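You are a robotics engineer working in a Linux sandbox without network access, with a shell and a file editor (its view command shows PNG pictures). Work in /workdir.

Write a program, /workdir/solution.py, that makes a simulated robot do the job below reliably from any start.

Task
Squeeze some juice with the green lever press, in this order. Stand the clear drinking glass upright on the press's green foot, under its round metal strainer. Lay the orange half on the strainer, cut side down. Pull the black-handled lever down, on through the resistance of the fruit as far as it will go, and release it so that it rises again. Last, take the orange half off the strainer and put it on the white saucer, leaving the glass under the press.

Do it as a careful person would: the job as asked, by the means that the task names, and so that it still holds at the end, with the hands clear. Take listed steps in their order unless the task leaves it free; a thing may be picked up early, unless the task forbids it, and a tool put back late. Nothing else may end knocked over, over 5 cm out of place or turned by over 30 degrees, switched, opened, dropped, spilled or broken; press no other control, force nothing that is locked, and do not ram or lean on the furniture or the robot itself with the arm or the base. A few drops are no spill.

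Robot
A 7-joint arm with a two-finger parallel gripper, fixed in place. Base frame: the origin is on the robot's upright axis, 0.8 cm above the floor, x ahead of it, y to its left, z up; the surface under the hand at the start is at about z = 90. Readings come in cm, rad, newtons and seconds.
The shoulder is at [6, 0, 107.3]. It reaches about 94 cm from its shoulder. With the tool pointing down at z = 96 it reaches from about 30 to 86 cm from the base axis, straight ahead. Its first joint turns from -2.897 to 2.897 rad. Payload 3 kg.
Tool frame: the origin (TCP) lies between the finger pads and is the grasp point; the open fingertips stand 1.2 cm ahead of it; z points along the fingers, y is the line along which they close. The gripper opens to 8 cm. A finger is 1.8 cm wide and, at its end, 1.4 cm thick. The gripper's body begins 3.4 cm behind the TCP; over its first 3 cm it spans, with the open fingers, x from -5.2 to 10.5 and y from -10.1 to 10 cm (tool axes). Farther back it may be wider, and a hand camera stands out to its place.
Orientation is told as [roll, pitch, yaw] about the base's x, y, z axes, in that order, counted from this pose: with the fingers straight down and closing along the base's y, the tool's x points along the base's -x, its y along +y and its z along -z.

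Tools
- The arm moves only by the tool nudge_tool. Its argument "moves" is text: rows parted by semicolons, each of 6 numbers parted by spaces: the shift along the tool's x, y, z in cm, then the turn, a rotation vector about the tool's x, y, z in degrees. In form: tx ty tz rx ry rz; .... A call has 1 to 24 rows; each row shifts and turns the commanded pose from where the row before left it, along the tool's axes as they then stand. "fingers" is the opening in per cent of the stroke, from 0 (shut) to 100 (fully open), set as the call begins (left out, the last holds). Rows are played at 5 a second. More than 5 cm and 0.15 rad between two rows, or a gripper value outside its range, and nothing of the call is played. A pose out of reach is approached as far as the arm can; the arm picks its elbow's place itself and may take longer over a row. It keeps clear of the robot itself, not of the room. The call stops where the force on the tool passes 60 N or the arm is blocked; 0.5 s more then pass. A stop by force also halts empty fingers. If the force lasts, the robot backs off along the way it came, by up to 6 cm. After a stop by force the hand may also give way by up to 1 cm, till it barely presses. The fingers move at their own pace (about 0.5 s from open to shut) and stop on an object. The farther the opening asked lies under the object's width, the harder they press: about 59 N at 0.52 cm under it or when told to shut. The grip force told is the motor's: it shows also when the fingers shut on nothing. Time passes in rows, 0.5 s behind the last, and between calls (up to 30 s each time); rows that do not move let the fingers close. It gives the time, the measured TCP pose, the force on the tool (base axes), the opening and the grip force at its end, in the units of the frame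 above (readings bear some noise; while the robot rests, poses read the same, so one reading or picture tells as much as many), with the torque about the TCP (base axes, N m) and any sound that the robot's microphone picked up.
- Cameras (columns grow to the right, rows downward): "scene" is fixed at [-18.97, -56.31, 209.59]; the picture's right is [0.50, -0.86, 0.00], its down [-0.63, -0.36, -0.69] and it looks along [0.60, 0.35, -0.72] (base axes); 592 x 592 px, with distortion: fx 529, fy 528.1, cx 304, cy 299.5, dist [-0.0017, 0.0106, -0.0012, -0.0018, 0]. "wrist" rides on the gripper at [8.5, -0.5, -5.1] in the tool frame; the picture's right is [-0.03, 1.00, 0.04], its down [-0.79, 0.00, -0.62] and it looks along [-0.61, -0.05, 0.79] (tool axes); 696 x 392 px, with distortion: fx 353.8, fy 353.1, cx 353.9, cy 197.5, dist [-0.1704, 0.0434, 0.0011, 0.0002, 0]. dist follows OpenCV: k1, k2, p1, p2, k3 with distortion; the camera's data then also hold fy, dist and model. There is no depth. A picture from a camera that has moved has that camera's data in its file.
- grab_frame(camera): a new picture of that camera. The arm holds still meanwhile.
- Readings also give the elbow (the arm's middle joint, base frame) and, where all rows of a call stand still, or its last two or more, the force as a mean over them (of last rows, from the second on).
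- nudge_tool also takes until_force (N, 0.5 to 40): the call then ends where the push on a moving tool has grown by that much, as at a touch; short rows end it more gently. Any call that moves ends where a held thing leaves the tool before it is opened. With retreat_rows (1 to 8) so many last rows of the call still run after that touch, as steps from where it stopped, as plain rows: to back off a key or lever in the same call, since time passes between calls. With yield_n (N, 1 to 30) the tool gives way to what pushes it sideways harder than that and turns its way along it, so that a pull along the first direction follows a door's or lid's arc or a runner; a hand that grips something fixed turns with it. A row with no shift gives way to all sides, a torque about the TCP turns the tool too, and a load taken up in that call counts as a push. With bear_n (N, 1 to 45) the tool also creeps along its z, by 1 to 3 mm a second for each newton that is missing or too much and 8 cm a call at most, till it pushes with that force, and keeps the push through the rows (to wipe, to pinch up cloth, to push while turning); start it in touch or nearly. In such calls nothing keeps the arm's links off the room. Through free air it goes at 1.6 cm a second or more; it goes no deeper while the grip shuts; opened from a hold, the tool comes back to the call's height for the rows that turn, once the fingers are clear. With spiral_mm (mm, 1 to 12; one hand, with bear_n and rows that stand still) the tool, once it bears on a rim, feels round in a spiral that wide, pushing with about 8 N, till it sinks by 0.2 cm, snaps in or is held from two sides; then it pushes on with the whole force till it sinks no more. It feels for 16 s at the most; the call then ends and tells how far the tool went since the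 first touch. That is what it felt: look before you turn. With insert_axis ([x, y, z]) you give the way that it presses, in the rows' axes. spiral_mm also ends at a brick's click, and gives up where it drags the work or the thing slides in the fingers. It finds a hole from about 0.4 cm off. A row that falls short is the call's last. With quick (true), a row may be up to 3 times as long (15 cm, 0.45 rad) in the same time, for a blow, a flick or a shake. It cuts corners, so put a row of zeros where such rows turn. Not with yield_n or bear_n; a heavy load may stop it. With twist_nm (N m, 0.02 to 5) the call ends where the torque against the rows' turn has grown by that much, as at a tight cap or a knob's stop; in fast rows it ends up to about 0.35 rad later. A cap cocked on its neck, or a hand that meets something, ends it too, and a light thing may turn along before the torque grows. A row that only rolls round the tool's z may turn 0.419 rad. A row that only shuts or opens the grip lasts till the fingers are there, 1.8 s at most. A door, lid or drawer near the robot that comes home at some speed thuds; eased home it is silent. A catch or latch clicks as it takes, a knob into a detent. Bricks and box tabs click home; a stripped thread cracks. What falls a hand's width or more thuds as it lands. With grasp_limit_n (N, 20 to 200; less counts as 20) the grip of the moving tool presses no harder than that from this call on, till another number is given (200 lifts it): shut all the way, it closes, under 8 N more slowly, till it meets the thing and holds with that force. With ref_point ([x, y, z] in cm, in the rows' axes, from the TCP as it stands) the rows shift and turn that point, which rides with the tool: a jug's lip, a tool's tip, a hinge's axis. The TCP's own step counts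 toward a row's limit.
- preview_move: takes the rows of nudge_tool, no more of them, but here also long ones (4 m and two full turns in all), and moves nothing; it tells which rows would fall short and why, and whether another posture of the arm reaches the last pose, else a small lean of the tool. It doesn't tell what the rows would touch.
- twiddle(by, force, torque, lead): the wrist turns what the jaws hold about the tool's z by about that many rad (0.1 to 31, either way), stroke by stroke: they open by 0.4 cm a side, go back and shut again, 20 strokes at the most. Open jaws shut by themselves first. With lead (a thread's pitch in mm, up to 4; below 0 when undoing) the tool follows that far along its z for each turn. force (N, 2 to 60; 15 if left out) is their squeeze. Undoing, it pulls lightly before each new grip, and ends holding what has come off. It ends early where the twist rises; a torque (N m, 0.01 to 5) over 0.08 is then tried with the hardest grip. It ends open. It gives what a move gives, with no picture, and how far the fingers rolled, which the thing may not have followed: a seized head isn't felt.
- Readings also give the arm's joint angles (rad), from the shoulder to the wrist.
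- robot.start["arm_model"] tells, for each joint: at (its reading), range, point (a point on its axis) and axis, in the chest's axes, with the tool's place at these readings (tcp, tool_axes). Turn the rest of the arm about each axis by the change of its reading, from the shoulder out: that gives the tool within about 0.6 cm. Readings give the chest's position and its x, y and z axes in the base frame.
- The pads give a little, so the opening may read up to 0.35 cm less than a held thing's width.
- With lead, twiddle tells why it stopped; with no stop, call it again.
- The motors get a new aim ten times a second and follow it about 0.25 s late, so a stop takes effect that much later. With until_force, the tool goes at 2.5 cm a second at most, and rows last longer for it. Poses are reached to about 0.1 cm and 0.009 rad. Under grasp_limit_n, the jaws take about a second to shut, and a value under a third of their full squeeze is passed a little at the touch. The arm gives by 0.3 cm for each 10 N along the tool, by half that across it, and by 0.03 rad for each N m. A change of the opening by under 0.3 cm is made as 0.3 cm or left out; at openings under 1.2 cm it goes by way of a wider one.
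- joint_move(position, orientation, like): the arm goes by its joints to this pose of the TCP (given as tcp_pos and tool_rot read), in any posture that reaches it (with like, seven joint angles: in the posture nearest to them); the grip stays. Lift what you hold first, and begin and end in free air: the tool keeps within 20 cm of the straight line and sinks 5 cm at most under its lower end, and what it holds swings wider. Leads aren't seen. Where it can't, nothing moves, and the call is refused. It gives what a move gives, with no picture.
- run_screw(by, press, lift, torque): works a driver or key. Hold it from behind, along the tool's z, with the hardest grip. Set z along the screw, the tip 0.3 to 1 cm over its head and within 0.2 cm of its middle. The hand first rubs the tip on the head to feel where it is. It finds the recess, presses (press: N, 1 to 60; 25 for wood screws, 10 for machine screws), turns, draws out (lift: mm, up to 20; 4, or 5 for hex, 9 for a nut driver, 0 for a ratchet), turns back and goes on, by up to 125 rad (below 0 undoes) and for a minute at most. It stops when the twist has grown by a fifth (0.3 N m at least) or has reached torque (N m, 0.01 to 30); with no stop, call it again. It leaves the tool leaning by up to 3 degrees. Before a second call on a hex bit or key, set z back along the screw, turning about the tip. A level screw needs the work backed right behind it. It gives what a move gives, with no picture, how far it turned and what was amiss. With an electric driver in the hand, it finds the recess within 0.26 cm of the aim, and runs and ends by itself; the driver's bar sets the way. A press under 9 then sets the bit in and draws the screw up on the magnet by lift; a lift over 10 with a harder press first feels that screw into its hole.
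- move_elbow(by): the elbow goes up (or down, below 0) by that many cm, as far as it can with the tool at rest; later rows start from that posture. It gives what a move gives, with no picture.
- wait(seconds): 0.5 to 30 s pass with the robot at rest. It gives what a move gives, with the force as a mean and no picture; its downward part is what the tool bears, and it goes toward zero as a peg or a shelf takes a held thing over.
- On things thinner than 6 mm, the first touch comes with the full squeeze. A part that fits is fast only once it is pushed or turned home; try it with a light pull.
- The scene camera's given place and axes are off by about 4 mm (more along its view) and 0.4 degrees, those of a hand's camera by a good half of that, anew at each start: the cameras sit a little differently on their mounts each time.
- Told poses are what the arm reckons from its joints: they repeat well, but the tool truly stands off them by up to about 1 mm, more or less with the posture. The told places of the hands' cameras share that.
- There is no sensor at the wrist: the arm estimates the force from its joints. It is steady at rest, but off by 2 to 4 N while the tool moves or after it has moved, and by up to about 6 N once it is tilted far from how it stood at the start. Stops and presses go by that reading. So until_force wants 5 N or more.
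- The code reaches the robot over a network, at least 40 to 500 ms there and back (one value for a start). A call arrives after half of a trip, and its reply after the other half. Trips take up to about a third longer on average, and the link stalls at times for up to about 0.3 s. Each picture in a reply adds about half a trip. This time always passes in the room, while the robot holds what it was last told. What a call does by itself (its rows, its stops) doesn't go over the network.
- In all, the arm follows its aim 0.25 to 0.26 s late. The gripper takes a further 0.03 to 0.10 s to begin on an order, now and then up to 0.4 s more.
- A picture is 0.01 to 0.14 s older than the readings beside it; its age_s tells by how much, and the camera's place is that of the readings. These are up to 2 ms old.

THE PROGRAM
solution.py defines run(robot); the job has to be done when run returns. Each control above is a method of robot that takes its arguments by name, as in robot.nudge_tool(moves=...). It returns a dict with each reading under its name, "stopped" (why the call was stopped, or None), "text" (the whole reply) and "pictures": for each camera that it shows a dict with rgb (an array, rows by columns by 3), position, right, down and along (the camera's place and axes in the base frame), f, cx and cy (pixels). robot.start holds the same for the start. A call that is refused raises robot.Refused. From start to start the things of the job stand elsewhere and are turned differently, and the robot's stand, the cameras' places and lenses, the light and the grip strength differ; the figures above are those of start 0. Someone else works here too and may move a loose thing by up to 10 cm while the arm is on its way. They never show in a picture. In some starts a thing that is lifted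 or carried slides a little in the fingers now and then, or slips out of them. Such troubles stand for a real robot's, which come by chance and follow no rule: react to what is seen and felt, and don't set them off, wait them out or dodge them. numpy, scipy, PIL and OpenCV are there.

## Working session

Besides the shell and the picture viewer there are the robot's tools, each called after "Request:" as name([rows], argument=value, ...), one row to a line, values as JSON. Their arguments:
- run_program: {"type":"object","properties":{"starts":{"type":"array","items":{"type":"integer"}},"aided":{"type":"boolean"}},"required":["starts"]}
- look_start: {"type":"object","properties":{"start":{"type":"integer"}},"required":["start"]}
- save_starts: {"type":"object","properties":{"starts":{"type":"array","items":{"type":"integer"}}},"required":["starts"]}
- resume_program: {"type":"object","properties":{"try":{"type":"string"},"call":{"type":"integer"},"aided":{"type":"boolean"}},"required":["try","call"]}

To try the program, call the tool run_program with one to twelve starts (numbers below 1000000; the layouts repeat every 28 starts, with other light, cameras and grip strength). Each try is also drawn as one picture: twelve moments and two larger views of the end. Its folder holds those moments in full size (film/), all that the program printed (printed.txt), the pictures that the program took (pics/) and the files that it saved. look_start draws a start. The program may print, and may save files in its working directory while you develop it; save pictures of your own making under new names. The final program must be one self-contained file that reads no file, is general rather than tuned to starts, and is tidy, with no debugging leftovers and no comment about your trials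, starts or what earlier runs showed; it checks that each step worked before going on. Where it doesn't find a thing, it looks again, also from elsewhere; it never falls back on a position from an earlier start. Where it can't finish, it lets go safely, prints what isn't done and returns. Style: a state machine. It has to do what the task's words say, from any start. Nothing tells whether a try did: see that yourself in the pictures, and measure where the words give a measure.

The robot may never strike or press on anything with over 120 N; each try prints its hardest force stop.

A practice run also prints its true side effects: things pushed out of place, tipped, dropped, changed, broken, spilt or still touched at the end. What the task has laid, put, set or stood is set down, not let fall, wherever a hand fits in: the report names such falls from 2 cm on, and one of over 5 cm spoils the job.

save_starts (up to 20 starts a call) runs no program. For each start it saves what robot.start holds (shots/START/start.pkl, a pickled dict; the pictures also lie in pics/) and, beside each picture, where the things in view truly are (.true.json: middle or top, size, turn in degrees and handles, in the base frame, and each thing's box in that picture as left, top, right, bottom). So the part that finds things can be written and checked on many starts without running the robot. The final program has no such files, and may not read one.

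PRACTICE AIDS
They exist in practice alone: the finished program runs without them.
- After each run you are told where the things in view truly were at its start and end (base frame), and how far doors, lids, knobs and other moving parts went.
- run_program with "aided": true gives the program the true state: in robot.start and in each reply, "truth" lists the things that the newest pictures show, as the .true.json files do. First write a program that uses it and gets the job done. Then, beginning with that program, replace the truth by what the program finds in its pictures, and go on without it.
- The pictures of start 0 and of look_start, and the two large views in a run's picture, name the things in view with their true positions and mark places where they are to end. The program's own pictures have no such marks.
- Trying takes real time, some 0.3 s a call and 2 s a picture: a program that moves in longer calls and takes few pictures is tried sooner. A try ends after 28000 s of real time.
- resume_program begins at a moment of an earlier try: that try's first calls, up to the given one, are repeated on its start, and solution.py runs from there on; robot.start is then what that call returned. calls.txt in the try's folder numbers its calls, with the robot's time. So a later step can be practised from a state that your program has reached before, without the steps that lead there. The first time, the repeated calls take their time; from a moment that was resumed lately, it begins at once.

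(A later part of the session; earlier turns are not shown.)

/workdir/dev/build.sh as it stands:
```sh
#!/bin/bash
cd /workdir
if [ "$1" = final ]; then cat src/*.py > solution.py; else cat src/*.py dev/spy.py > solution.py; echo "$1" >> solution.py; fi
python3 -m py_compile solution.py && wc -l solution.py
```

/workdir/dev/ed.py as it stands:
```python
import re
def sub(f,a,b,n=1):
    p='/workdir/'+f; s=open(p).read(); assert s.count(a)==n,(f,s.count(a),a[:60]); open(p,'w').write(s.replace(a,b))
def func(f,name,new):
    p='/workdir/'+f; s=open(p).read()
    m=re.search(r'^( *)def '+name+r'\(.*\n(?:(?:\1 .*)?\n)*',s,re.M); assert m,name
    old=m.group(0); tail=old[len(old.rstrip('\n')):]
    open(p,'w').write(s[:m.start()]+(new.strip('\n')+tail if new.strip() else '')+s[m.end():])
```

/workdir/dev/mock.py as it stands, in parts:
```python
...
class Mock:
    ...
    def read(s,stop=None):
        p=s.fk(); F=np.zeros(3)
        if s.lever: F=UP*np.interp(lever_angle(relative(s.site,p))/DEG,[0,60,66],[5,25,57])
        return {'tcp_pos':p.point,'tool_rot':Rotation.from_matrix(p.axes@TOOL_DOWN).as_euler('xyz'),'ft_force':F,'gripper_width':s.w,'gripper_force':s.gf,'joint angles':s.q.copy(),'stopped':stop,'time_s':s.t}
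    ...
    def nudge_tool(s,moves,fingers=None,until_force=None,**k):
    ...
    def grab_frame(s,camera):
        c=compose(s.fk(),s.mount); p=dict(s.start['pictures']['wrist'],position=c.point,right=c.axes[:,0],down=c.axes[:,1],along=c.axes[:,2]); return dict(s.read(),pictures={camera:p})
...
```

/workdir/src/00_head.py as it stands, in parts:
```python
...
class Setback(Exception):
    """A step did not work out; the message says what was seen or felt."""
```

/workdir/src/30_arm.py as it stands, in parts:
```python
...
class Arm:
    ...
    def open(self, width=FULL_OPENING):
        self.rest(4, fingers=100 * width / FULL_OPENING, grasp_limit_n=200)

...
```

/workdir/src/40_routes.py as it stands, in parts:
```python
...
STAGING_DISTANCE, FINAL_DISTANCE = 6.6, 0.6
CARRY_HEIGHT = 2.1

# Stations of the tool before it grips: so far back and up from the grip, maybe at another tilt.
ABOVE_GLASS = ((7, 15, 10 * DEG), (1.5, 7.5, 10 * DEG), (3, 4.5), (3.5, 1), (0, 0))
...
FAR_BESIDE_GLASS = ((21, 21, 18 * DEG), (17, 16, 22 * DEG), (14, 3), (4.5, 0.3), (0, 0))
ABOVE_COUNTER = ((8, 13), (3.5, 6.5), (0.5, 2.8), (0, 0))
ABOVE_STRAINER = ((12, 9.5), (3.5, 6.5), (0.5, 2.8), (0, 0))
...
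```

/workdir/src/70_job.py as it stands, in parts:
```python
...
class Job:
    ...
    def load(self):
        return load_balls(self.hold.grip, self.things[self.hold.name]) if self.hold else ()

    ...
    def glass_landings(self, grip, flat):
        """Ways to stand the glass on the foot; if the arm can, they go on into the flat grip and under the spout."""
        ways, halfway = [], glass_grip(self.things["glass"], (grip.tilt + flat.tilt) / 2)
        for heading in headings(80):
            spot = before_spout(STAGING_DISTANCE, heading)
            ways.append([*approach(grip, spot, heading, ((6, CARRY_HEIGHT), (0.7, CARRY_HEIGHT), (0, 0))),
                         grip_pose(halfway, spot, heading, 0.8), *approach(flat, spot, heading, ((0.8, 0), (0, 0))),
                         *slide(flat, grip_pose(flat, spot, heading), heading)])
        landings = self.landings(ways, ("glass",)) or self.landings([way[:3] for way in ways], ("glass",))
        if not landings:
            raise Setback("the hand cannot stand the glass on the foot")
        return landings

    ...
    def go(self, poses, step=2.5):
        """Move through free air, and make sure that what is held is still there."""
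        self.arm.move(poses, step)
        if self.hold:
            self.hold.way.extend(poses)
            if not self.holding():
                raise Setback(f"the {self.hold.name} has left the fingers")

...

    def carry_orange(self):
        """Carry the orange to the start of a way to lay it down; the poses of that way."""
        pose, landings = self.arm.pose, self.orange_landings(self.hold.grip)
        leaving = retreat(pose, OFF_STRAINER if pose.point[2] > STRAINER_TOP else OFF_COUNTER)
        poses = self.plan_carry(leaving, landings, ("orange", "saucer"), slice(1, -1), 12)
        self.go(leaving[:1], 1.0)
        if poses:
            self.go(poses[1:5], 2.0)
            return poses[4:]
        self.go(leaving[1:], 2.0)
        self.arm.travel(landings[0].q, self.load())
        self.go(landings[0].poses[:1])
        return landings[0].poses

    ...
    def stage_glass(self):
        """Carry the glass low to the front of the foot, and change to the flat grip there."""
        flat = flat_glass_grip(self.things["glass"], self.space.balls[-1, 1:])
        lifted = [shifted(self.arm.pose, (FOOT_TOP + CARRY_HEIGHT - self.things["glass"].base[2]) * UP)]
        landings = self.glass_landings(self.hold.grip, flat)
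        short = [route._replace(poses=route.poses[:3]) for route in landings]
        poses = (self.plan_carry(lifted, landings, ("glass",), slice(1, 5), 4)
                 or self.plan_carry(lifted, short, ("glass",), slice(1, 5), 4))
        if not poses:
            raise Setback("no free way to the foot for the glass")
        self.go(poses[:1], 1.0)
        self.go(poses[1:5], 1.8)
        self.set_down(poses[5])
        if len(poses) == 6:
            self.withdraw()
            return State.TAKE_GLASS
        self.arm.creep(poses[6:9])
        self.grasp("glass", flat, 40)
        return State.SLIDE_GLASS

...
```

View /workdir/runs/025_start103/film.png

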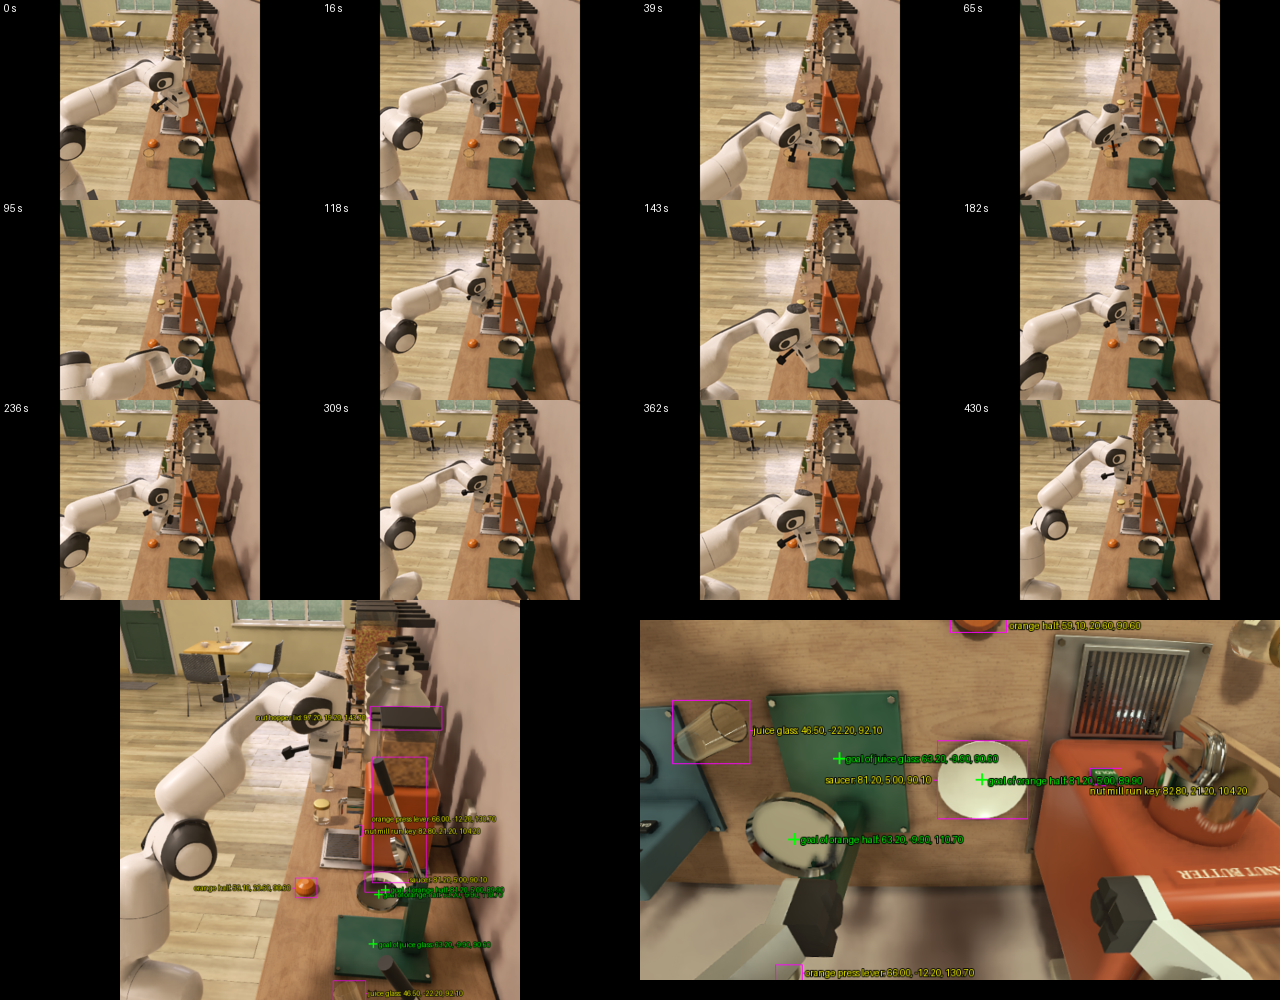

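```bash
cd /workdir && ls runs/025_start103/pics | head -40 | tr '\n' ' '; sed -n 50,66p runs/025_start103/calls.txt | cut -c1-220; python3 - <<'E'
import pickle,numpy as np
L=pickle.load(open('runs/025_start103/log.pkl','rb'))
for i in range(43,55):
    n,t,r=L[i]; print(i,n,t,r['time_s'],r['tcp_pos'],r['gripper_width'],r['gripper_force'],r['ft_force'],r.get('heard'),list(r.get('pictures') or []),r['stopped'])
print(L[49][2]['text'])
E
sed -n '/STAGE_GLASS tcp/,/INSPECT tcp/p' runs/025_start102/out.txt | grep -v measure_glass | cut -c1-170 | head -40
```

```text
000_scene.json 000_scene.png 000_wrist.json 000_wrist.png 001_scene.json 001_scene.png 007_wrist.json 007_wrist.png 013_wrist.json 013_wrist.png 021_wrist.json 021_wrist.png 027_wrist.json 027_wrist.png 035_wrist.json 035_wrist.png 037_wrist.json 037_wrist.png 040_wrist.json 040_wrist.png 047_wrist.json 047_wrist.png 050_wrist.json 050_wrist.png 053_wrist.json 053_wrist.png 077_wrist.json 077_wrist.png 083_wrist.json 083_wrist.png 089_wrist.json 089_wrist.png 095_wrist.json 095_wrist.png 100_wrist.json 100_wrist.png 105_wrist.json 105_wrist.png 112_wrist.json 112_wrist.png 50 97.2 s nudge_tool
51 100.1 s nudge_tool
52 102.3 s nudge_tool
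53 104.0 s joint_move
54 105.7 s joint_move
55 107.3 s joint_move
56 109.4 s joint_move
57 111.5 s joint_move
58 112.8 s joint_move
59 114.0 s nudge_tool
60 114.5 s grab_frame
61 116.6 s joint_move
62 118.1 s joint_move
63 119.7 s joint_move
64 121.0 s nudge_tool
65 121.4 s grab_frame
66 123.5 s joint_move
43 nudge_tool take_glass 77.0 [48.44, 7.47, 96.82] 8.02 0.3 [1.0, -0.3, -0.8] None [] None
44 nudge_tool take_glass 79.8 [48.45, 7.46, 96.83] 6.35 33.4 [1.1, -0.2, -0.8] None [] None
45 nudge_tool stage_glass 83.2 [48.42, 7.47, 100.29] 6.27 32.0 [0.6, -0.6, -1.9] None [] None
46 nudge_tool stage_glass 89.0 [53.39, -18.52, 100.47] 6.27 32.2 [1.1, -2.4, 2.2] None [] None
47 nudge_tool stage_glass 90.7 [57.32, -14.96, 100.3] 6.27 33.6 [0.6, -2.6, -2.7] None [] None
48 nudge_tool stage_glass 92.3 [57.36, -14.94, 100.33] 6.27 33.2 [0.8, -1.7, -2.3] None [] None
49 nudge_tool stage_glass 95.0 [57.7, -14.59, 98.26] 4.98 0.0 [-0.2, -1.2, -1.2] None [] stopped in row 10: the held thing left the tool; the commanded pose is now the measured one
50 nudge_tool recover 97.2 [57.68, -14.61, 98.27] 8.02 0.1 [0.0, -2.0, -0.8] None [] None
51 nudge_tool recover 100.1 [54.28, -17.5, 99.26] 8.02 0.0 [1.0, -1.0, -1.8] None [] None
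52 nudge_tool recover 102.3 [50.87, -20.53, 108.31] 8.02 0.0 [2.4, -1.6, -0.9] None [] None
53 joint_move survey 104.0 [50.78, -16.38, 111.7] 8.02 0.0 [0.7, -1.0, -0.3] None [] None
54 joint_move survey 105.7 [52.3, -15.45, 113.8] 8.02 0.0 [0.4, -0.8, -0.1] None [] None
time_s: 95.0
tcp_pos: [57.7, -14.59, 98.26]
tool_rot: [0.0, -0.553, 0.714]
ft_force: [-0.2, -1.2, -1.2]
torque: [0.27, -0.06, 0.04]
gripper_width: 4.98
gripper_force: 0.0
joint angles: [1.229, -0.581, -1.602, 2.421, -0.171, 0.461, -1.023]
elbow: [7.91, -19.3, 133.57]
joints allow a turn about the tool's z of: [3.665, -3.316]
chest position: [0.01, -0.01, 107.29]
chest axes: [[1.0, 0.0, 0.0], [0.0, 1.0, 0.0], [0.0, 0.0, 1.0]]
stopped in row 10: the held thing left the tool; the commanded pose is now the measured one
[47] 61s STAGE_GLASS tcp [-11.77 -18.43   7.9 ] h -10 w 6.8 F [ 0.  1. -1.]
   STOP nudge_tool 66.4 stopped in row 11: the held thing left the tool; the commanded pose is now  [-0.3, 0.9, 0.8]
STAGE_GLASS: stopped in row 11: the held thing left the tool; the commanded pose is now the measured one
[49] 66s RECOVER tcp [ -7.33 -14.72  11.37] h 39 w 0.0 F [-0.  1.  1.]
[52] 72s SURVEY tcp [-12.88 -19.13  24.37] h 39 w 8.0 F [1. 1. 0.]
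   [76] find glass [1.0, 0.89, 0.96, 0.96] [ -7.52 -16.11   0.  ]
   [76] find saucer [1.0, 1.0, 1.0, 1.0] [-1.7  21.89  0.  ]
   [76] find orange [0.95, 0, 0.94, 0.91] [-22.5   20.32   0.  ]
[77] 100s TAKE_GLASS tcp [-12.94 -16.03  29.02] h 45 w 8.0 F [0. 1. 0.]
   [81] track glass [0.93] [ -7.55 -15.95   0.  ]
   [83] track glass [0.78] [ -7.52 -15.9    0.  ]
   [85] sees_glass_walls True 0
   [87] grasp glass tilt 32 6.72 28.7 None
[88] 121s STAGE_GLASS tcp [ -7.99 -15.98   7.83] h 0 w 6.72 F [-1.  0.  1.]
   STOP nudge_tool 131.4 stopped in row 12: the force on the tool changed by as much as was asked; t [-1.6, 1.2, 0.9]
   [91] touch True [-0.03 -0.26  0.87] [-2.  1.  1.]
   [94] grasp glass tilt 60 6.75 29.1 None
[95] 138s SLIDE_GLASS tcp [-2.6  -7.03  9.55] h 70 w 6.75 F [-1.  2.  1.]
   STOP nudge_tool 144.5 stopped in row 5: the force on the tool changed by as much as was asked; th [-2.5, 2.3, -0.6]
   [98] touch True [-0.03 -0.03  0.9 ] [-3.  2. -1.]
[102] 150s INSPECT tcp [-3.58 -9.85 19.63] h 70 w 7.95 F [-0.  2.  1.]
```

```bash
cd /workdir && grep -l "left the" runs/0*/out.txt | while read f; do echo $f; grep -A1 -E "^(STAGE|SLIDE|LOAD|SERVE)_[A-Z]*:" $f | cut -c1-130 | grep -v "^--"; done 2>/dev/null | grep -v forced | head -70; grep -n "SLIDE_GLASS" runs/023_start31/out.txt
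```

```text
runs/009_start1/out.txt
runs/009_start11/out.txt
runs/009_start12/out.txt
runs/009_start2/out.txt
runs/009_start8/out.txt
runs/013_start1/out.txt
STAGE_GLASS: stopped in row 7: the held thing left the tool; the commanded pose is now the measured one
[36] 53s RECOVER tcp [-10.36 -16.77  12.36] h 67 w 2.96 F [-1. -0.  2.]
runs/015_start3/out.txt
STAGE_GLASS: stopped in row 4: the held thing left the tool; the commanded pose is now the measured one
[43] 63s RECOVER tcp [-18.93 -35.46  12.17] h 120 w 5.35 F [ 2. -2.  0.]
runs/016_start10/out.txt
[66] 124s RECOVER tcp [-10.81   9.3   25.65] h -35 w 0.0 F [1. 2. 1.]
runs/016_start28/out.txt
[71] 123s RECOVER tcp [-8.3  -2.97 28.41] h 20 w 0.0 F [-1. -1. -0.]
runs/016_start29/out.txt
[146] 262s RECOVER tcp [-6.66 16.43 16.52] h -10 w 0.0 F [-0. -2.  1.]
runs/016_start30/out.txt
[166] 275s RECOVER tcp [ 8.65 18.57 13.83] h -20 w 0.0 F [2. 1. 1.]
runs/016_start31/out.txt
[586] 885s RECOVER tcp [-1.08 18.29  8.22] h -0 w 0.0 F [-0.  0.  1.]
runs/016_start32/out.txt
[234] 363s RECOVER tcp [-8.75 -0.04 28.08] h 0 w 0.0 F [0. 1. 0.]
runs/017_start31/out.txt
STAGE_GLASS: stopped in row 6: the held thing left the tool; the commanded pose is now the measured one
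[38] 57s RECOVER tcp [-13.69 -28.4   12.19] h 108 w 0.0 F [-0. -0. -1.]
STAGE_GLASS: the glass has left the fingers
[77] 119s RECOVER tcp [-16.9  -31.38  12.26] h 80 w 6.7 F [ 1. -0. -0.]
[428] 664s RECOVER tcp [-0.22  0.12 26.71] h -10 w 0.0 F [1. 0. 4.]
SERVE_ORANGE: stopped in row 5: the held thing left the tool; the commanded pose is now the measured one
[460] 716s RECOVER tcp [-9.72 -2.67 27.94] h -0 w 4.09 F [-1. -1.  3.]
runs/017_start39/out.txt
[370] 580s RECOVER tcp [-0.24  0.04 26.25] h -0 w 0.0 F [-1. -1.  6.]
runs/017_start40/out.txt
[171] 262s RECOVER tcp [-0.33  0.1  26.55] h -0 w 0.0 F [-0. -2. -2.]
runs/017_start43/out.txt
STAGE_GLASS: stopped in row 6: the held thing left the tool; the commanded pose is now the measured one
[40] 63s RECOVER tcp [  2.43 -14.55  11.06] h 36 w 4.35 F [ 4. -3. -2.]
[219] 378s RECOVER tcp [-0.44  0.27 26.05] h -0 w 3.08 F [ 2. -1.  4.]
runs/018_start35/out.txt
SERVE_ORANGE: stopped in row 3: the held thing left the tool; the commanded pose is now the measured one
[130] 209s RECOVER tcp [-0.26  0.17 26.62] h -0 w 5.74 F [ 1. -2.  2.]
runs/018_start36/out.txt
STAGE_GLASS: stopped in row 10: the held thing left the tool; the commanded pose is now the measured one
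[34] 62s RECOVER tcp [ -2.2  -12.79  12.62] h 80 w 5.28 F [-1.  2.  0.]
SERVE_ORANGE: stopped in row 4: the held thing left the tool; the commanded pose is now the measured one
[168] 336s RECOVER tcp [-6.68 -0.04 27.7 ] h -0 w 5.42 F [1. 2. 1.]
runs/018_start45/out.txt
STAGE_GLASS: stopped in row 13: the held thing left the tool; the commanded pose is now the measured one
[38] 59s RECOVER tcp [-1.3  -7.58 11.31] h 80 w 0.0 F [-0. -1.  3.]
runs/019_start34/out.txt
[130] 223s RECOVER tcp [-4.    0.31 25.45] h 0 w 8.0 F [0. 3. 2.]
runs/019_start38/out.txt
[143] 230s RECOVER tcp [-5.59 -0.1  25.5 ] h 0 w 8.0 F [-0. -0.  1.]
runs/019_start41/out.txt
[139] 227s RECOVER tcp [-5.61  0.19 25.59] h 0 w 8.01 F [ 1. -2. -0.]
runs/023_start31/out.txt
SLIDE_GLASS: the glass has left the fingers
[45] 75s RECOVER tcp [-1.29 -7.29 10.97] h 80 w 6.61 F [ 1. -0. -3.]
runs/025_start102/out.txt
STAGE_GLASS: stopped in row 11: the held thing left the tool; the commanded pose is now the measured one
[49] 66s RECOVER tcp [ -7.33 -14.72  11.37] h 39 w 0.0 F [-0.  1.  1.]
LOAD_ORANGE: stopped in row 3: the held thing left the tool; the commanded pose is now the measured one
[119] 174s RECOVER tcp [-22.42  20.35   5.16] h -0 w 0.0 F [-1. -0.  1.]
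runs/025_start103/out.txt
STAGE_GLASS: the glass was not felt to come down on anything
[50] 95s RECOVER tcp [-1.32 -7.08  9.45] h 80 w 4.98 F [ 1. -1. -1.]
21:[44] 74s SLIDE_GLASS tcp [-1.3  -7.31 10.42] h 80 w 6.47 F [ 1. -0.  0.]
22:SLIDE_GLASS: the glass has left the fingers
39:[83] 135s SLIDE_GLASS tcp [-1.66 -6.98 10.38] h 60 w 6.61 F [ 2.  0. -2.]
```

```bash
cd /workdir && cat > solution.py <<'E'
import cv2, numpy as np
def run(robot):
    def show(tag):
        r=robot.grab_frame(camera='wrist'); T={a['name']:a for a in r['truth']}
        cv2.imwrite(tag+'.png',r['pictures']['wrist']['rgb'][...,::-1])
        g=T.get('juice glass',{})
        print(tag,r['time_s'],r.get('gripper_width'),r.get('gripper_force'),r.get('ft_force'),g.get('centre'),g.get('tilt'))
    show('a'); robot.wait(seconds=0.5); show('b'); robot.wait(seconds=2); show('c')
    for k,f in enumerate((20,40,60,100)):
        r=robot.nudge_tool(moves='0 0 0 0 0 0;0 0 0 0 0 0',fingers=f); print(r['gripper_width'],r['gripper_force'],r['ft_force']); show('d%d'%k)
E
```

```text
(no output)
```

Request:
resume_program(try="025_start103", call=49, aided=true)

```text
start 103: the program crashed; ended at 96 s after 1 calls; force stops 0; side effects: juice glass tipped; orange press lever was not taken as far as it goes; picture: runs/026_start103/film.png
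truly, at the start (base frame, cm): juice glass middle [48.8, 7.9, 94.1], turned 98.0 degrees; foot of the orange press top [63.2, -9.9, 90.6], turned 141.0 degrees; orange half middle [59.1, 20.6, 90.6]; press strainer top [63.2, -9.9, 110.7], turned 141.0 degrees; orange press lever middle [66.0, -12.2, 130.7], turned to -0.0 degrees (shut 0.0, open 68.0); saucer middle [81.2, 5.0, 90.1], turned 10.0 degrees; nut mill run key middle [82.8, 21.2, 104.2], slid to -0.0 (shut 0.0, open 0.4); carbonator clamp lever middle [42.4, -42.0, 124.3], turned to 0.0 degrees (shut 0.0, open 60.0)
truly, at the end (base frame, cm): juice glass middle [46.5, -22.2, 92.1], turned 149.0 degrees; foot of the orange press top [63.2, -9.9, 90.6], turned 141.0 degrees; orange half middle [59.1, 20.6, 90.6]; press strainer top [63.2, -9.9, 110.7], turned 141.0 degrees; orange press lever middle [66.0, -12.2, 130.7], turned to -0.0 degrees (shut 0.0, open 68.0); saucer middle [81.2, 5.0, 90.1], turned 10.0 degrees; carbonator clamp lever middle [42.4, -42.0, 124.3], turned to 0.0 degrees (shut 0.0, open 60.0); nut mill run key middle [82.8, 21.2, 104.2], slid to -0.0 (shut 0.0, open 0.4)
truly, parts that move: orange press lever turns from 0 (shut) to 68 (open) degrees: -0 at the start, -0 to -0 on the way, -0 at the end; nut mill run key slides from 0 (shut) to 4 (open) mm: -0 at the start, -0 to -0 on the way, -0 at the end; carbonator clamp lever turns from 0 (shut) to 60 (open) degrees: 0 at the start, 0 to 0 on the way, 0 at the end; nut hopper lid turns from 0 (shut) to 100 (open) degrees: -0 at the start, -0 to -0 on the way, -0 at the end; nut butter mill power switch turns from -25 (shut) to 25 (open) degrees: -25 at the start, -25 to -25 on the way, -25 at the end
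Traceback (most recent call last):
  File "solution.py", line 8, in run
    show('a'); robot.wait(seconds=0.5); show('b'); robot.wait(seconds=2); show('c')
    ~~~~^^^^^
  File "solution.py", line 7, in show
    print(tag,r['time_s'],r.get('gripper_width'),r.get('gripper_force'),r.get('ft_force'),g.get('centre'),g.get('tilt'))
              ~^^^^^^^^^^
KeyError: 'time_s'
```

```bash
cd /workdir && cat > solution.py <<'E'
import cv2, numpy as np
from scipy.spatial.transform import Rotation
def run(robot):
    np.set_printoptions(suppress=True,precision=2)
    a=np.radians(-39); R=np.array([[np.cos(a),-np.sin(a),0],[np.sin(a),np.cos(a),0],[0,0,1]]); P=np.array([63.2,-9.9,89.2])
    def show(tag):
        r=robot.grab_frame(camera='wrist'); T={a['name']:a for a in r['truth']}
        cv2.imwrite(tag+'.png',r['pictures']['wrist']['rgb'][...,::-1])
        g=T.get('juice glass',{})
        print(tag,(np.array(g['centre'])-P)@R if g else None,g.get('tilt'))
    A=Rotation.from_euler('xyz',robot.start['tool_rot']).as_matrix()@np.diag([-1,1,-1])
    d=np.array([0,0,-1.7])@A
    r=robot.nudge_tool(moves='%f %f %f 0 0 0'%tuple(d)); print(r['time_s'],r['gripper_width'],r['gripper_force'],r['ft_force'],r['stopped'])
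    for k in range(9): show('s%d'%k)
    r=robot.wait(seconds=0.5); print(r['time_s'],r['gripper_width'],r['gripper_force'],r['ft_force'],r['stopped'])
E
```

```text
(no output)
```

Request:
resume_program(try="025_start103", call=48, aided=true)

```text
start 103: the program ran to its end; ended at 102 s after 11 calls; force stops 0; side effects: juice glass tipped; orange press lever was not taken as far as it goes; picture: runs/027_start103/film.png
truly, at the start (base frame, cm): juice glass middle [48.8, 7.9, 94.1], turned 98.0 degrees; foot of the orange press top [63.2, -9.9, 90.6], turned 141.0 degrees; orange half middle [59.1, 20.6, 90.6]; press strainer top [63.2, -9.9, 110.7], turned 141.0 degrees; orange press lever middle [66.0, -12.2, 130.7], turned to -0.0 degrees (shut 0.0, open 68.0); saucer middle [81.2, 5.0, 90.1], turned 10.0 degrees; nut mill run key middle [82.8, 21.2, 104.2], slid to -0.0 (shut 0.0, open 0.4); carbonator clamp lever middle [42.4, -42.0, 124.3], turned to 0.0 degrees (shut 0.0, open 60.0)
truly, at the end (base frame, cm): juice glass middle [46.3, -22.1, 92.1], turned 154.0 degrees; foot of the orange press top [63.2, -9.9, 90.6], turned 141.0 degrees; orange half middle [59.1, 20.6, 90.6]; press strainer top [63.2, -9.9, 110.7], turned 141.0 degrees; orange press lever middle [66.0, -12.2, 130.7], turned to -0.0 degrees (shut 0.0, open 68.0); saucer middle [81.2, 5.0, 90.1], turned 10.0 degrees; carbonator clamp lever middle [42.4, -42.0, 124.3], turned to 0.0 degrees (shut 0.0, open 60.0); nut mill run key middle [82.8, 21.2, 104.2], slid to -0.0 (shut 0.0, open 0.4)
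truly, parts that move: orange press lever turns from 0 (shut) to 68 (open) degrees: -0 at the start, -0 to -0 on the way, -0 at the end; nut mill run key slides from 0 (shut) to 4 (open) mm: -0 at the start, -0 to -0 on the way, -0 at the end; carbonator clamp lever turns from 0 (shut) to 60 (open) degrees: 0 at the start, 0 to 0 on the way, 0 at the end; nut hopper lid turns from 0 (shut) to 100 (open) degrees: -0 at the start, -0 to -0 on the way, -0 at the end; nut butter mill power switch turns from -25 (shut) to 25 (open) degrees: -25 at the start, -25 to -25 on the way, -25 at the end
93.9 5.09 0.1 [0.2, -0.8, -0.7] stopped in row 1: the held thing left the tool; the commanded pose is now the measured one
s0 [ -5.22 -19.93   2.9 ] 87
s1 [ -5.46 -20.12   2.9 ] 87
s2 [ -5.46 -20.12   2.9 ] 87
s3 [ -5.46 -20.12   2.9 ] 87
s4 [ -5.46 -20.12   2.9 ] 87
s5 [ -5.46 -20.12   2.9 ] 87
s6 [ -5.46 -20.12   2.9 ] 87
s7 [ -5.46 -20.12   2.9 ] 87
s8 [ -5.46 -20.12   2.9 ] 87
102.1 0.0 38.7 [0.0, -0.7, -0.6] None
```

```bash
cd /workdir && python3 - <<'E'
s=open('solution.py').read()
i=s.index("    d=np.array([0,0,-1.7])@A")
s=s[:i]+"""    d=np.array([0,0,-0.3])@A
    show('t0'); robot.wait(seconds=3); show('t1')
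    for k in range(8):
        r=robot.nudge_tool(moves='%f %f %f 0 0 0'%tuple(d)); print(r['time_s'],(np.array(r['tcp_pos'])-P)@R,r['gripper_width'],r['gripper_force'],r['ft_force'],r['stopped'])
        show('s%d'%k)
        if r['stopped']: break
"""
open('solution.py','w').write(s)
E
```

```text
(no output)
```

Request:
resume_program(try="025_start103", call=48, aided=true)

```text
start 103: the program ran to its end; ended at 110 s after 15 calls; force stops 0; side effects: juice glass tipped; orange press lever was not taken as far as it goes; picture: runs/028_start103/film.png
truly, at the start (base frame, cm): juice glass middle [48.8, 7.9, 94.1], turned 98.0 degrees; foot of the orange press top [63.2, -9.9, 90.6], turned 141.0 degrees; orange half middle [59.1, 20.6, 90.6]; press strainer top [63.2, -9.9, 110.7], turned 141.0 degrees; orange press lever middle [66.0, -12.2, 130.7], turned to -0.0 degrees (shut 0.0, open 68.0); saucer middle [81.2, 5.0, 90.1], turned 10.0 degrees; nut mill run key middle [82.8, 21.2, 104.2], slid to -0.0 (shut 0.0, open 0.4); carbonator clamp lever middle [42.4, -42.0, 124.3], turned to 0.0 degrees (shut 0.0, open 60.0)
truly, at the end (base frame, cm): juice glass middle [46.5, -22.2, 92.1], turned 150.0 degrees; foot of the orange press top [63.2, -9.9, 90.6], turned 141.0 degrees; orange half middle [59.1, 20.6, 90.6]; press strainer top [63.2, -9.9, 110.7], turned 141.0 degrees; orange press lever middle [66.0, -12.2, 130.7], turned to -0.0 degrees (shut 0.0, open 68.0); saucer middle [81.2, 5.0, 90.1], turned 10.0 degrees; carbonator clamp lever middle [42.4, -42.0, 124.3], turned to 0.0 degrees (shut 0.0, open 60.0); nut mill run key middle [82.8, 21.2, 104.2], slid to -0.0 (shut 0.0, open 0.4)
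truly, parts that move: orange press lever turns from 0 (shut) to 68 (open) degrees: -0 at the start, -0 to -0 on the way, -0 at the end; nut mill run key slides from 0 (shut) to 4 (open) mm: -0 at the start, -0 to -0 on the way, -0 at the end; carbonator clamp lever turns from 0 (shut) to 60 (open) degrees: 0 at the start, 0 to 0 on the way, 0 at the end
t0 [ -1.78 -10.19   5.6 ] 39
t1 [ -1.78 -10.19   5.6 ] 39
99.1 [-1.33 -7.62 10.94] 6.27 33.3 [2.0, -0.6, -0.2] None
s0 [ -1.72 -10.27   5.4 ] 40
101.1 [-1.32 -7.63 10.63] 6.27 33.2 [2.8, -0.2, 1.4] None
s1 [ -1.83 -10.62   5.3 ] 44
103.0 [-1.34 -7.59 10.28] 6.27 33.3 [2.6, -0.2, 1.5] None
s2 [ -1.86 -10.9    5.2 ] 49
104.9 [-1.33 -7.62  9.98] 6.27 33.9 [2.7, -0.9, 0.6] None
s3 [ -1.87 -11.04   5.1 ] 52
106.9 [-1.34 -7.58  9.69] 6.27 33.1 [1.7, -1.7, 1.2] None
s4 [ -1.9  -11.32   5.  ] 55
109.0 [-1.31 -7.61  9.31] 4.98 0.2 [1.5, -0.4, -0.2] stopped in row 1: the held thing left the tool; the commanded pose is now the measured one
s5 [ -4.94 -19.96   2.9 ] 87
```

```bash
cd /workdir && python3 - <<'E'
s=open('solution.py').read()
i=s.index("    d=np.array([0,0,-0.3])@A")
s=s[:i]+"""    print((np.array(robot.start['tcp_pos'])-P)@R); show('t0'); raise SystemExit(1)
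"""
open('solution.py','w').write(s)
E
python3 - <<'E'
import pickle,glob,numpy as np
for d in sorted(glob.glob('/workdir/runs/01[3-8]*')+glob.glob('/workdir/runs/02[35]*')):
    try: L=pickle.load(open(d+'/log.pkl','rb'))
    except Exception: continue
    o=[]
    for i,(n,t,r) in enumerate(L):
        if t=='stage_glass' and L[i-1][1]!=t:
            o.append([x[2].get('gripper_width') for x in L[i-1:i+5] if x[2].get('gripper_width',8)<7.9])
    print(d.split('/')[-1][1:],*[np.append(x[0],np.round(np.diff(x)*100)).round(2).tolist() for x in o])
E
```

```text
13_start0 [6.49, 0.0, 0.0, 0.0, 0.0, 0.0]
13_start1 [6.46, 0.0, -350.0] [6.37, 0.0, 0.0, 0.0, 0.0, 0.0]
13_start10 [6.41, 0.0, 0.0, 0.0, 0.0, 0.0]
13_start3 [6.67, 0.0, 0.0, 0.0, 0.0, 0.0]
13_start5 [6.41, 0.0, 0.0, 0.0, 0.0, -1.0]
13_start6 [6.66, 0.0, 0.0, 0.0, 0.0, 0.0]
13_start8 [6.99, 0.0, 0.0, 0.0, 0.0, 0.0]
13_start9 [7.25, 0.0, 0.0, 0.0, 0.0, 0.0]
14_start0 [6.27, 0.0, 0.0, 0.0, 0.0, 0.0]
14_start13 [6.68, 0.0, 0.0, 0.0, 0.0, 0.0]
14_start16 [7.38, 0.0, 0.0, 0.0, 0.0, 0.0]
14_start21 [6.94, 0.0, 0.0, 0.0, 0.0, 0.0]
14_start24 [6.92, 0.0, 0.0, 0.0, 0.0, 0.0]
14_start25 [6.44, 0.0, 0.0, 0.0, 0.0, 0.0]
14_start5 [6.41, 0.0, 0.0, 0.0, 0.0, 0.0]
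14_start7 [6.75, 0.0, 0.0, 0.0, 0.0, 0.0]
15_start1 [6.23, 0.0, 0.0, 0.0, 0.0]
15_start14 [7.13, 0.0, 0.0, 0.0, 0.0]
15_start17 [6.59, 0.0, 0.0, 0.0, 0.0]
15_start19 [6.36, 0.0, 0.0, 0.0, 0.0]
15_start20 [6.97, 0.0, 0.0, 0.0, 0.0]
15_start23 [6.66, 0.0, 0.0, 0.0, 0.0]
15_start26 [7.34, 0.0, 0.0, 0.0, 0.0]
15_start27 [7.5, 0.0, 0.0, 0.0, 0.0, 0.0]
15_start3 [6.6, -125.0] [6.57, 0.0, -13.0, 0.0, 0.0]
15_start4 [6.69, 0.0, 0.0, 0.0, 0.0]
16_start10 [6.61, 0.0, 0.0, 0.0, 0.0]
16_start28 [6.27, 0.0, 0.0, 0.0, 0.0]
16_start29 [6.23, 0.0, 0.0, 0.0, 0.0]
16_start30 [7.02, 0.0, 0.0, 0.0, 0.0]
16_start31 [6.38, 0.0, 0.0, 0.0, 0.0]
16_start32 [6.72, 0.0, 0.0, 0.0, 0.0]
17_start31 [6.58, 0.0, -658.0] [6.58, 12.0] [6.58, 0.0, 0.0, 0.0, 0.0]
17_start39 [6.99, 0.0, 0.0, 0.0, 0.0]
17_start40 [6.58, 0.0, 0.0, 0.0, 0.0]
17_start43 [6.71, 0.0, -236.0] [6.67, 0.0, 0.0, 0.0, 0.0]
18_start33 [6.55, 0.0, 0.0, 0.0, 0.0]
18_start34 [6.95, 0.0, 0.0, 0.0, 0.0]
18_start35 [6.73, 0.0, 0.0, 0.0, 0.0]
18_start36 [7.05, 0.0, -177.0] [7.25, 0.0, 0.0, 0.0, 0.0]
18_start37 [7.15, 0.0, 0.0, 0.0, 0.0]
18_start38 [6.46, 0.0, 0.0, 0.0, 0.0]
18_start41 [6.7, 0.0, 0.0, 0.0, 0.0]
18_start42 [6.96, 0.0, 0.0, 0.0, 0.0]
18_start44 [7.23, 0.0, 0.0, 0.0, 0.0]
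18_start45 [6.65, 0.0, -665.0] [6.47, 0.0, 0.0, 0.0, 0.0]
18_start46 [6.78, 0.0, -11.0, 0.0, 0.0]
18_start50 [7.28, 0.0, 0.0, 0.0, -4.0]
23_start31 [6.58, 0.0, -11.0, 0.0, 0.0]
23_start35 [6.73, 0.0, 0.0, 0.0, 0.0]
23_start36 [7.02, 0.0, 0.0, 0.0, 0.0]
23_start5006 [7.28, 0.0, 0.0, 0.0, 0.0]
23_start5013 [6.23, 0.0, 0.0, 0.0, 0.0]
23_start5027 [6.74, 0.0, 0.0, 0.0, 0.0]
25_start101 [6.66, 0.0, 0.0, 0.0, 0.0]
25_start102 [6.8, 0.0, -680.0] [6.72, 3.0, 0.0, 0.0, 0.0]
25_start103 [6.35, -8.0, 0.0, 0.0, 0.0, -129.0]
25_start104 [6.98, 0.0, -7.0, 0.0, 0.0]
25_start50 [7.24, 0.0, 0.0, 0.0, 0.0]
25_start5027 [6.74, 0.0, 0.0, 0.0, 0.0]
```

Request:
resume_program(try="025_start103", call=45, aided=true)

```text
start 103: the program crashed; ended at 84 s after 1 calls; force stops 0; side effects: juice glass is still touched; orange press lever was not taken as far as it goes; picture: runs/029_start103/film.png
truly, at the start (base frame, cm): juice glass middle [48.8, 7.9, 94.1], turned 98.0 degrees; foot of the orange press top [63.2, -9.9, 90.6], turned 141.0 degrees; orange half middle [59.1, 20.6, 90.6]; press strainer top [63.2, -9.9, 110.7], turned 141.0 degrees; orange press lever middle [66.0, -12.2, 130.7], turned to -0.0 degrees (shut 0.0, open 68.0); saucer middle [81.2, 5.0, 90.1], turned 10.0 degrees; nut mill run key middle [82.8, 21.2, 104.2], slid to -0.0 (shut 0.0, open 0.4); carbonator clamp lever middle [42.4, -42.0, 124.3], turned to 0.0 degrees (shut 0.0, open 60.0)
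truly, at the end (base frame, cm): juice glass middle [48.6, 8.1, 94.1], turned 106.0 degrees; foot of the orange press top [63.2, -9.9, 90.6], turned 141.0 degrees; orange half middle [59.1, 20.6, 90.6]; press strainer top [63.2, -9.9, 110.7], turned 141.0 degrees; orange press lever middle [66.0, -12.2, 130.7], turned to -0.0 degrees (shut 0.0, open 68.0); saucer middle [81.2, 5.0, 90.1], turned 10.0 degrees; nut mill run key middle [82.8, 21.2, 104.2], slid to -0.0 (shut 0.0, open 0.4)
truly, parts that move: orange press lever turns from 0 (shut) to 68 (open) degrees: -0 at the start, -0 to -0 on the way, -0 at the end; nut mill run key slides from 0 (shut) to 4 (open) mm: -0 at the start, -0 to -0 on the way, -0 at the end; carbonator clamp lever turns from 0 (shut) to 60 (open) degrees: 0 at the start, 0 to 0 on the way, 0 at the end; nut hopper lid turns from 0 (shut) to 100 (open) degrees: -0 at the start, -0 to -0 on the way, -0 at the end; nut butter mill power switch turns from -25 (shut) to 25 (open) degrees: -25 at the start, -25 to -25 on the way, -25 at the end
[-22.4    4.22  11.1 ]
t0 [-22.67   4.8    4.9 ] 0
```

```bash
cd /workdir && dev/build.sh final; for d in 015_start3 018_start46 023_start31 025_start104 025_start102; do echo $d $(grep -m2 "touch" runs/$d/out.txt | cut -c1-90); done; python3 - <<'E'
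import pickle,glob,numpy as np
for d in sorted(glob.glob('/workdir/runs/01[3-58]*')+glob.glob('/workdir/runs/02[35]*')):
    try: L=pickle.load(open(d+'/log.pkl','rb'))
    except Exception: continue
    o=[]
    for i,(n,t,r) in enumerate(L):
        if t in('load_orange','serve_orange','slide_glass') and L[i-1][1]!=t:
            w=[]
            for x in L[i-1:i+16]:
                if x[2].get('stopped') or (x[1]!=t and w): break
                if 'gripper_width' in x[2]: w.append(x[2]['gripper_width'])
            dd=np.round(np.diff(w)*100).astype(int)
            if abs(dd).sum(): o.append((t[:5],w[0],dd.tolist()))
    if o: print(d.split('/')[-1][1:],*o)
E
grep -h "traces" runs/01[3-8]*/out.txt runs/023*/out.txt | grep -o "site \[.*\] m" | uniq | tr -d '[]' | awk '{print $4}' | sort -n | tr '\n' ' '
```

```text
1434 solution.py
015_start3 [89] touch True [-0.01 -0.28 1. ] [ 1. -1. 2.] [-1.09 -6.56 1.47] 1 [95] touch True [-0.01 -0. 1.53] [ 1. -3. -2.] [-0.16 -0.9 1.37] 0
018_start46 [52] touch True [-0.06 -0.19 0.66] [ 0. -0. -1.] [-2.23 -6.1 1.51] 2 [58] touch True [0.06 0.02 0.89] [-2. 1. 2.] [-0.02 -0.53 1.41] 0
023_start31 [40] touch True [-0.07 -0.27 1.01] [-0. 0. -3.] [-1.13 -6.52 1.76] 1 [86] touch True [0.01 0.07 0.87] [2. 1. 0.] [-0.31 -0.5 1.66] 0
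025_start104 [36] touch True [-0.15 -0.2 1.01] [ 0. 1. -2.] [43] touch True [ 0.02 -0.01 0.85] [ 1. -1. 0.]
025_start102 [91] touch True [-0.03 -0.26 0.87] [-2. 1. 1.] [98] touch True [-0.03 -0.03 0.9 ] [-3. 2. -1.]
13_start1 ('load_', 6.1, [-6, 0, 0, 0]) ('serve', 6.08, [-2, 0, 0, 0, 0, 0])
13_start3 ('slide', 6.67, [6, 0])
13_start5 ('load_', 6.07, [-1, 0, 0, 0]) ('serve', 6.1, [-4, 0, 0, 0, 0, 0, 0])
13_start8 ('load_', 6.03, [-3, 0, 0, 0]) ('serve', 5.96, [-3, 0, 0, 0, 0, 0, 0])
13_start9 ('load_', 6.07, [-2, 0, 0, 0]) ('serve', 6.11, [-4, 0, 0, 0, 0, 0, 0])
14_start0 ('load_', 6.14, [-9, 0, 0, 0]) ('serve', 6.12, [-7, 0, 0, 0, 0, 0])
14_start13 ('load_', 6.08, [-2, 0, 0, 0])
14_start16 ('load_', 6.1, [-2, 0, 0, 0]) ('serve', 6.1, [-2, 0, 0, 0, 0, 0, 0])
14_start21 ('load_', 6.02, [-2, 0, 0, 0])
14_start24 ('load_', 6.1, [-2, 0, 0, 0]) ('serve', 6.19, [-3, 0, 0, 0, 0, 0])
14_start25 ('load_', 5.98, [0, -2, 0, 0]) ('serve', 6.0, [-2, 0, 0, 0, 0, 0])
14_start5 ('load_', 6.07, [-1, 0, 0, 0]) ('serve', 6.08, [-1, 0, 0, 0, 0, 0, 0])
15_start1 ('load_', 6.04, [-4, 0, 0, 0])
15_start19 ('serve', 6.05, [-3, 0, 0, 0, 0, 0])
15_start20 ('slide', 7.02, [9, 0]) ('load_', 6.18, [-2, 0, 0, 0])
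15_start23 ('load_', 6.05, [3, -3, 0, 0]) ('serve', 6.08, [-3, 0, 0, 0, 0, 0, 0])
15_start26 ('serve', 6.08, [-2, 0, 0, 0, 0, 0])
15_start27 ('load_', 6.21, [-15, -3, 0, 0]) ('serve', 6.21, [-3, 0, 0, 0, 0, 0])
15_start3 ('slide', 6.47, [6, 0]) ('load_', 6.07, [-3, 0, 0, 0])
15_start4 ('load_', 6.08, [-2, 0, 0, 0])
18_start33 ('load_', 6.13, [-1, 0, 0, 0]) ('serve', 6.15, [-1, 0, 0, 0, 0, 0, 0])
18_start34 ('load_', 6.05, [-2, 0, 0, 0]) ('serve', 6.1, [0, 0, 0, -5, 0, 0])
18_start35 ('load_', 6.07, [-4, 0, 0, 0]) ('serve', 6.03, [-4, 0, 0, 0, 0, 0])
18_start36 ('load_', 6.09, [-6, 0, 0, 0])
18_start37 ('load_', 6.04, [-1, -2, 0, 0]) ('serve', 6.08, [-4, -3, 0, 0, 0, 0])
18_start38 ('serve', 5.95, [-3, 0, 0, 0, 0, 0])
18_start41 ('serve', 5.95, [-2, 0, 0, 0, 0, 0])
18_start44 ('load_', 6.04, [-3, 0, 0, 0]) ('serve', 6.04, [-3, 0, 0, 0, 0, 0, 0])
18_start45 ('load_', 6.05, [-3, 0, 0, 0])
18_start46 ('serve', 6.18, [-13, -3, 0, 0, 0, 0])
18_start50 ('load_', 6.05, [0, -7, 0, 0])
23_start31 ('slide', 6.47, [14]) ('serve', 6.12, [-6, 0, 0, 0, 0, 0])
23_start35 ('load_', 6.03, [4, -33, 0, 0])
23_start36 ('load_', 6.03, [-3, 0, 0, 0])
23_start5006 ('load_', 6.0, [-6, 0, 0, 0]) ('serve', 6.06, [-6, 0, 0, 0, 0, 0])
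23_start5013 ('load_', 6.17, [-1, 0, 0, 0]) ('serve', 6.18, [-5, 0, 0, 0, 0, 0, 0])
23_start5027 ('load_', 6.1, [0, -5, 0, 0]) ('serve', 6.07, [-2, 0, 0, 0, 0, 0])
25_start101 ('serve', 6.3, [-3, 0, 0, 0, 0, 0])
25_start102 ('load_', 6.0, [-3, 0, 0, 0]) ('serve', 6.0, [-3, 0, 0, 0, 0, 0])
25_start104 ('load_', 6.05, [-3, 0, 0, 0])
25_start5027 ('serve', 6.12, [0, 0, 0, -5, 0, 0])
-0.45 -0.36 -0.28 -0.28 -0.26 -0.25 -0.24 -0.23 -0.23 -0.23 -0.2 -0.2 -0.18 -0.17 -0.17 -0.15 -0.13 -0.12 -0.11 -0.11 -0.11 -0.11 -0.11 -0.1 -0.09 -0.09 -0.09 -0.09 -0.09 -0.08 -0.07 -0.06 -0.06 -0.05 -0.04 -0.03 -0.03 -0.03 -0.03 -0.03 -0.02 -0.02 -0.01 -0.01 -0.01 0. 0.03 0.03 0.03 0.03 0.04 0.05 0.06 0.07 0.07 0.07 0.11 0.13 0.16 0.19 
```

```bash
cd /workdir && python3 - <<'E'
import sys; sys.path.insert(0,'dev')
from ed import *
sub('src/70_job.py',"""    def carry_orange(self):
""","""    def lift(self, pose, give):
        \"\"\"Lift what is held; it has slid if the opening changes by more than the thing may give.\"\"\"
        before = self.arm.opening
        self.go([pose], 1.0)
        if abs(self.arm.opening - before) > give:
            raise Setback(f"the {self.hold.name} has slid in the fingers")

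    def carry_orange(self):
""")
sub('src/70_job.py',"        self.go(leaving[:1], 1.0)\n","        self.lift(leaving[0], 0.25)\n")
sub('src/70_job.py',"        self.go(poses[:1], 1.0)\n","        self.lift(poses[0], 0.025)\n")
sub('src/70_job.py',"((6, CARRY_HEIGHT), (0.7, CARRY_HEIGHT), (0, 0))","ONTO_FOOT")
sub('src/40_routes.py',"""CARRY_HEIGHT = 2.1
""","""# How high over the foot the glass is carried: the fingertips clear its rim if it drops to the counter.
CARRY_HEIGHT = 2.8
""")
sub('src/40_routes.py',"""ABOVE_COUNTER = """,
"""ONTO_FOOT = ((6, CARRY_HEIGHT), (0.7, 2.1), (0, 0))
ABOVE_COUNTER = """)
sub('src/40_routes.py',"# Stations of the tool before it grips: so far back and up from the grip, maybe at another tilt.","# Stations of the tool before it grips or sets down: so far back and up from there, maybe at another tilt.")
E
dev/build.sh; dev/mock2.sh 0 28 0.3; python3 - <<'E'
import cv2,numpy as np
cv2.imwrite('/workdir/v/a.png',np.hstack([cv2.imread(f'/workdir/runs/025_start103/pics/{k}_wrist.png') for k in ('040','053')]))
E
```

```text
1521 solution.py
median/max time,cpu [238.57   6.85] [245.27   9.29]
median/max time,cpu [231.87   6.23] [243.21   7.46]
```

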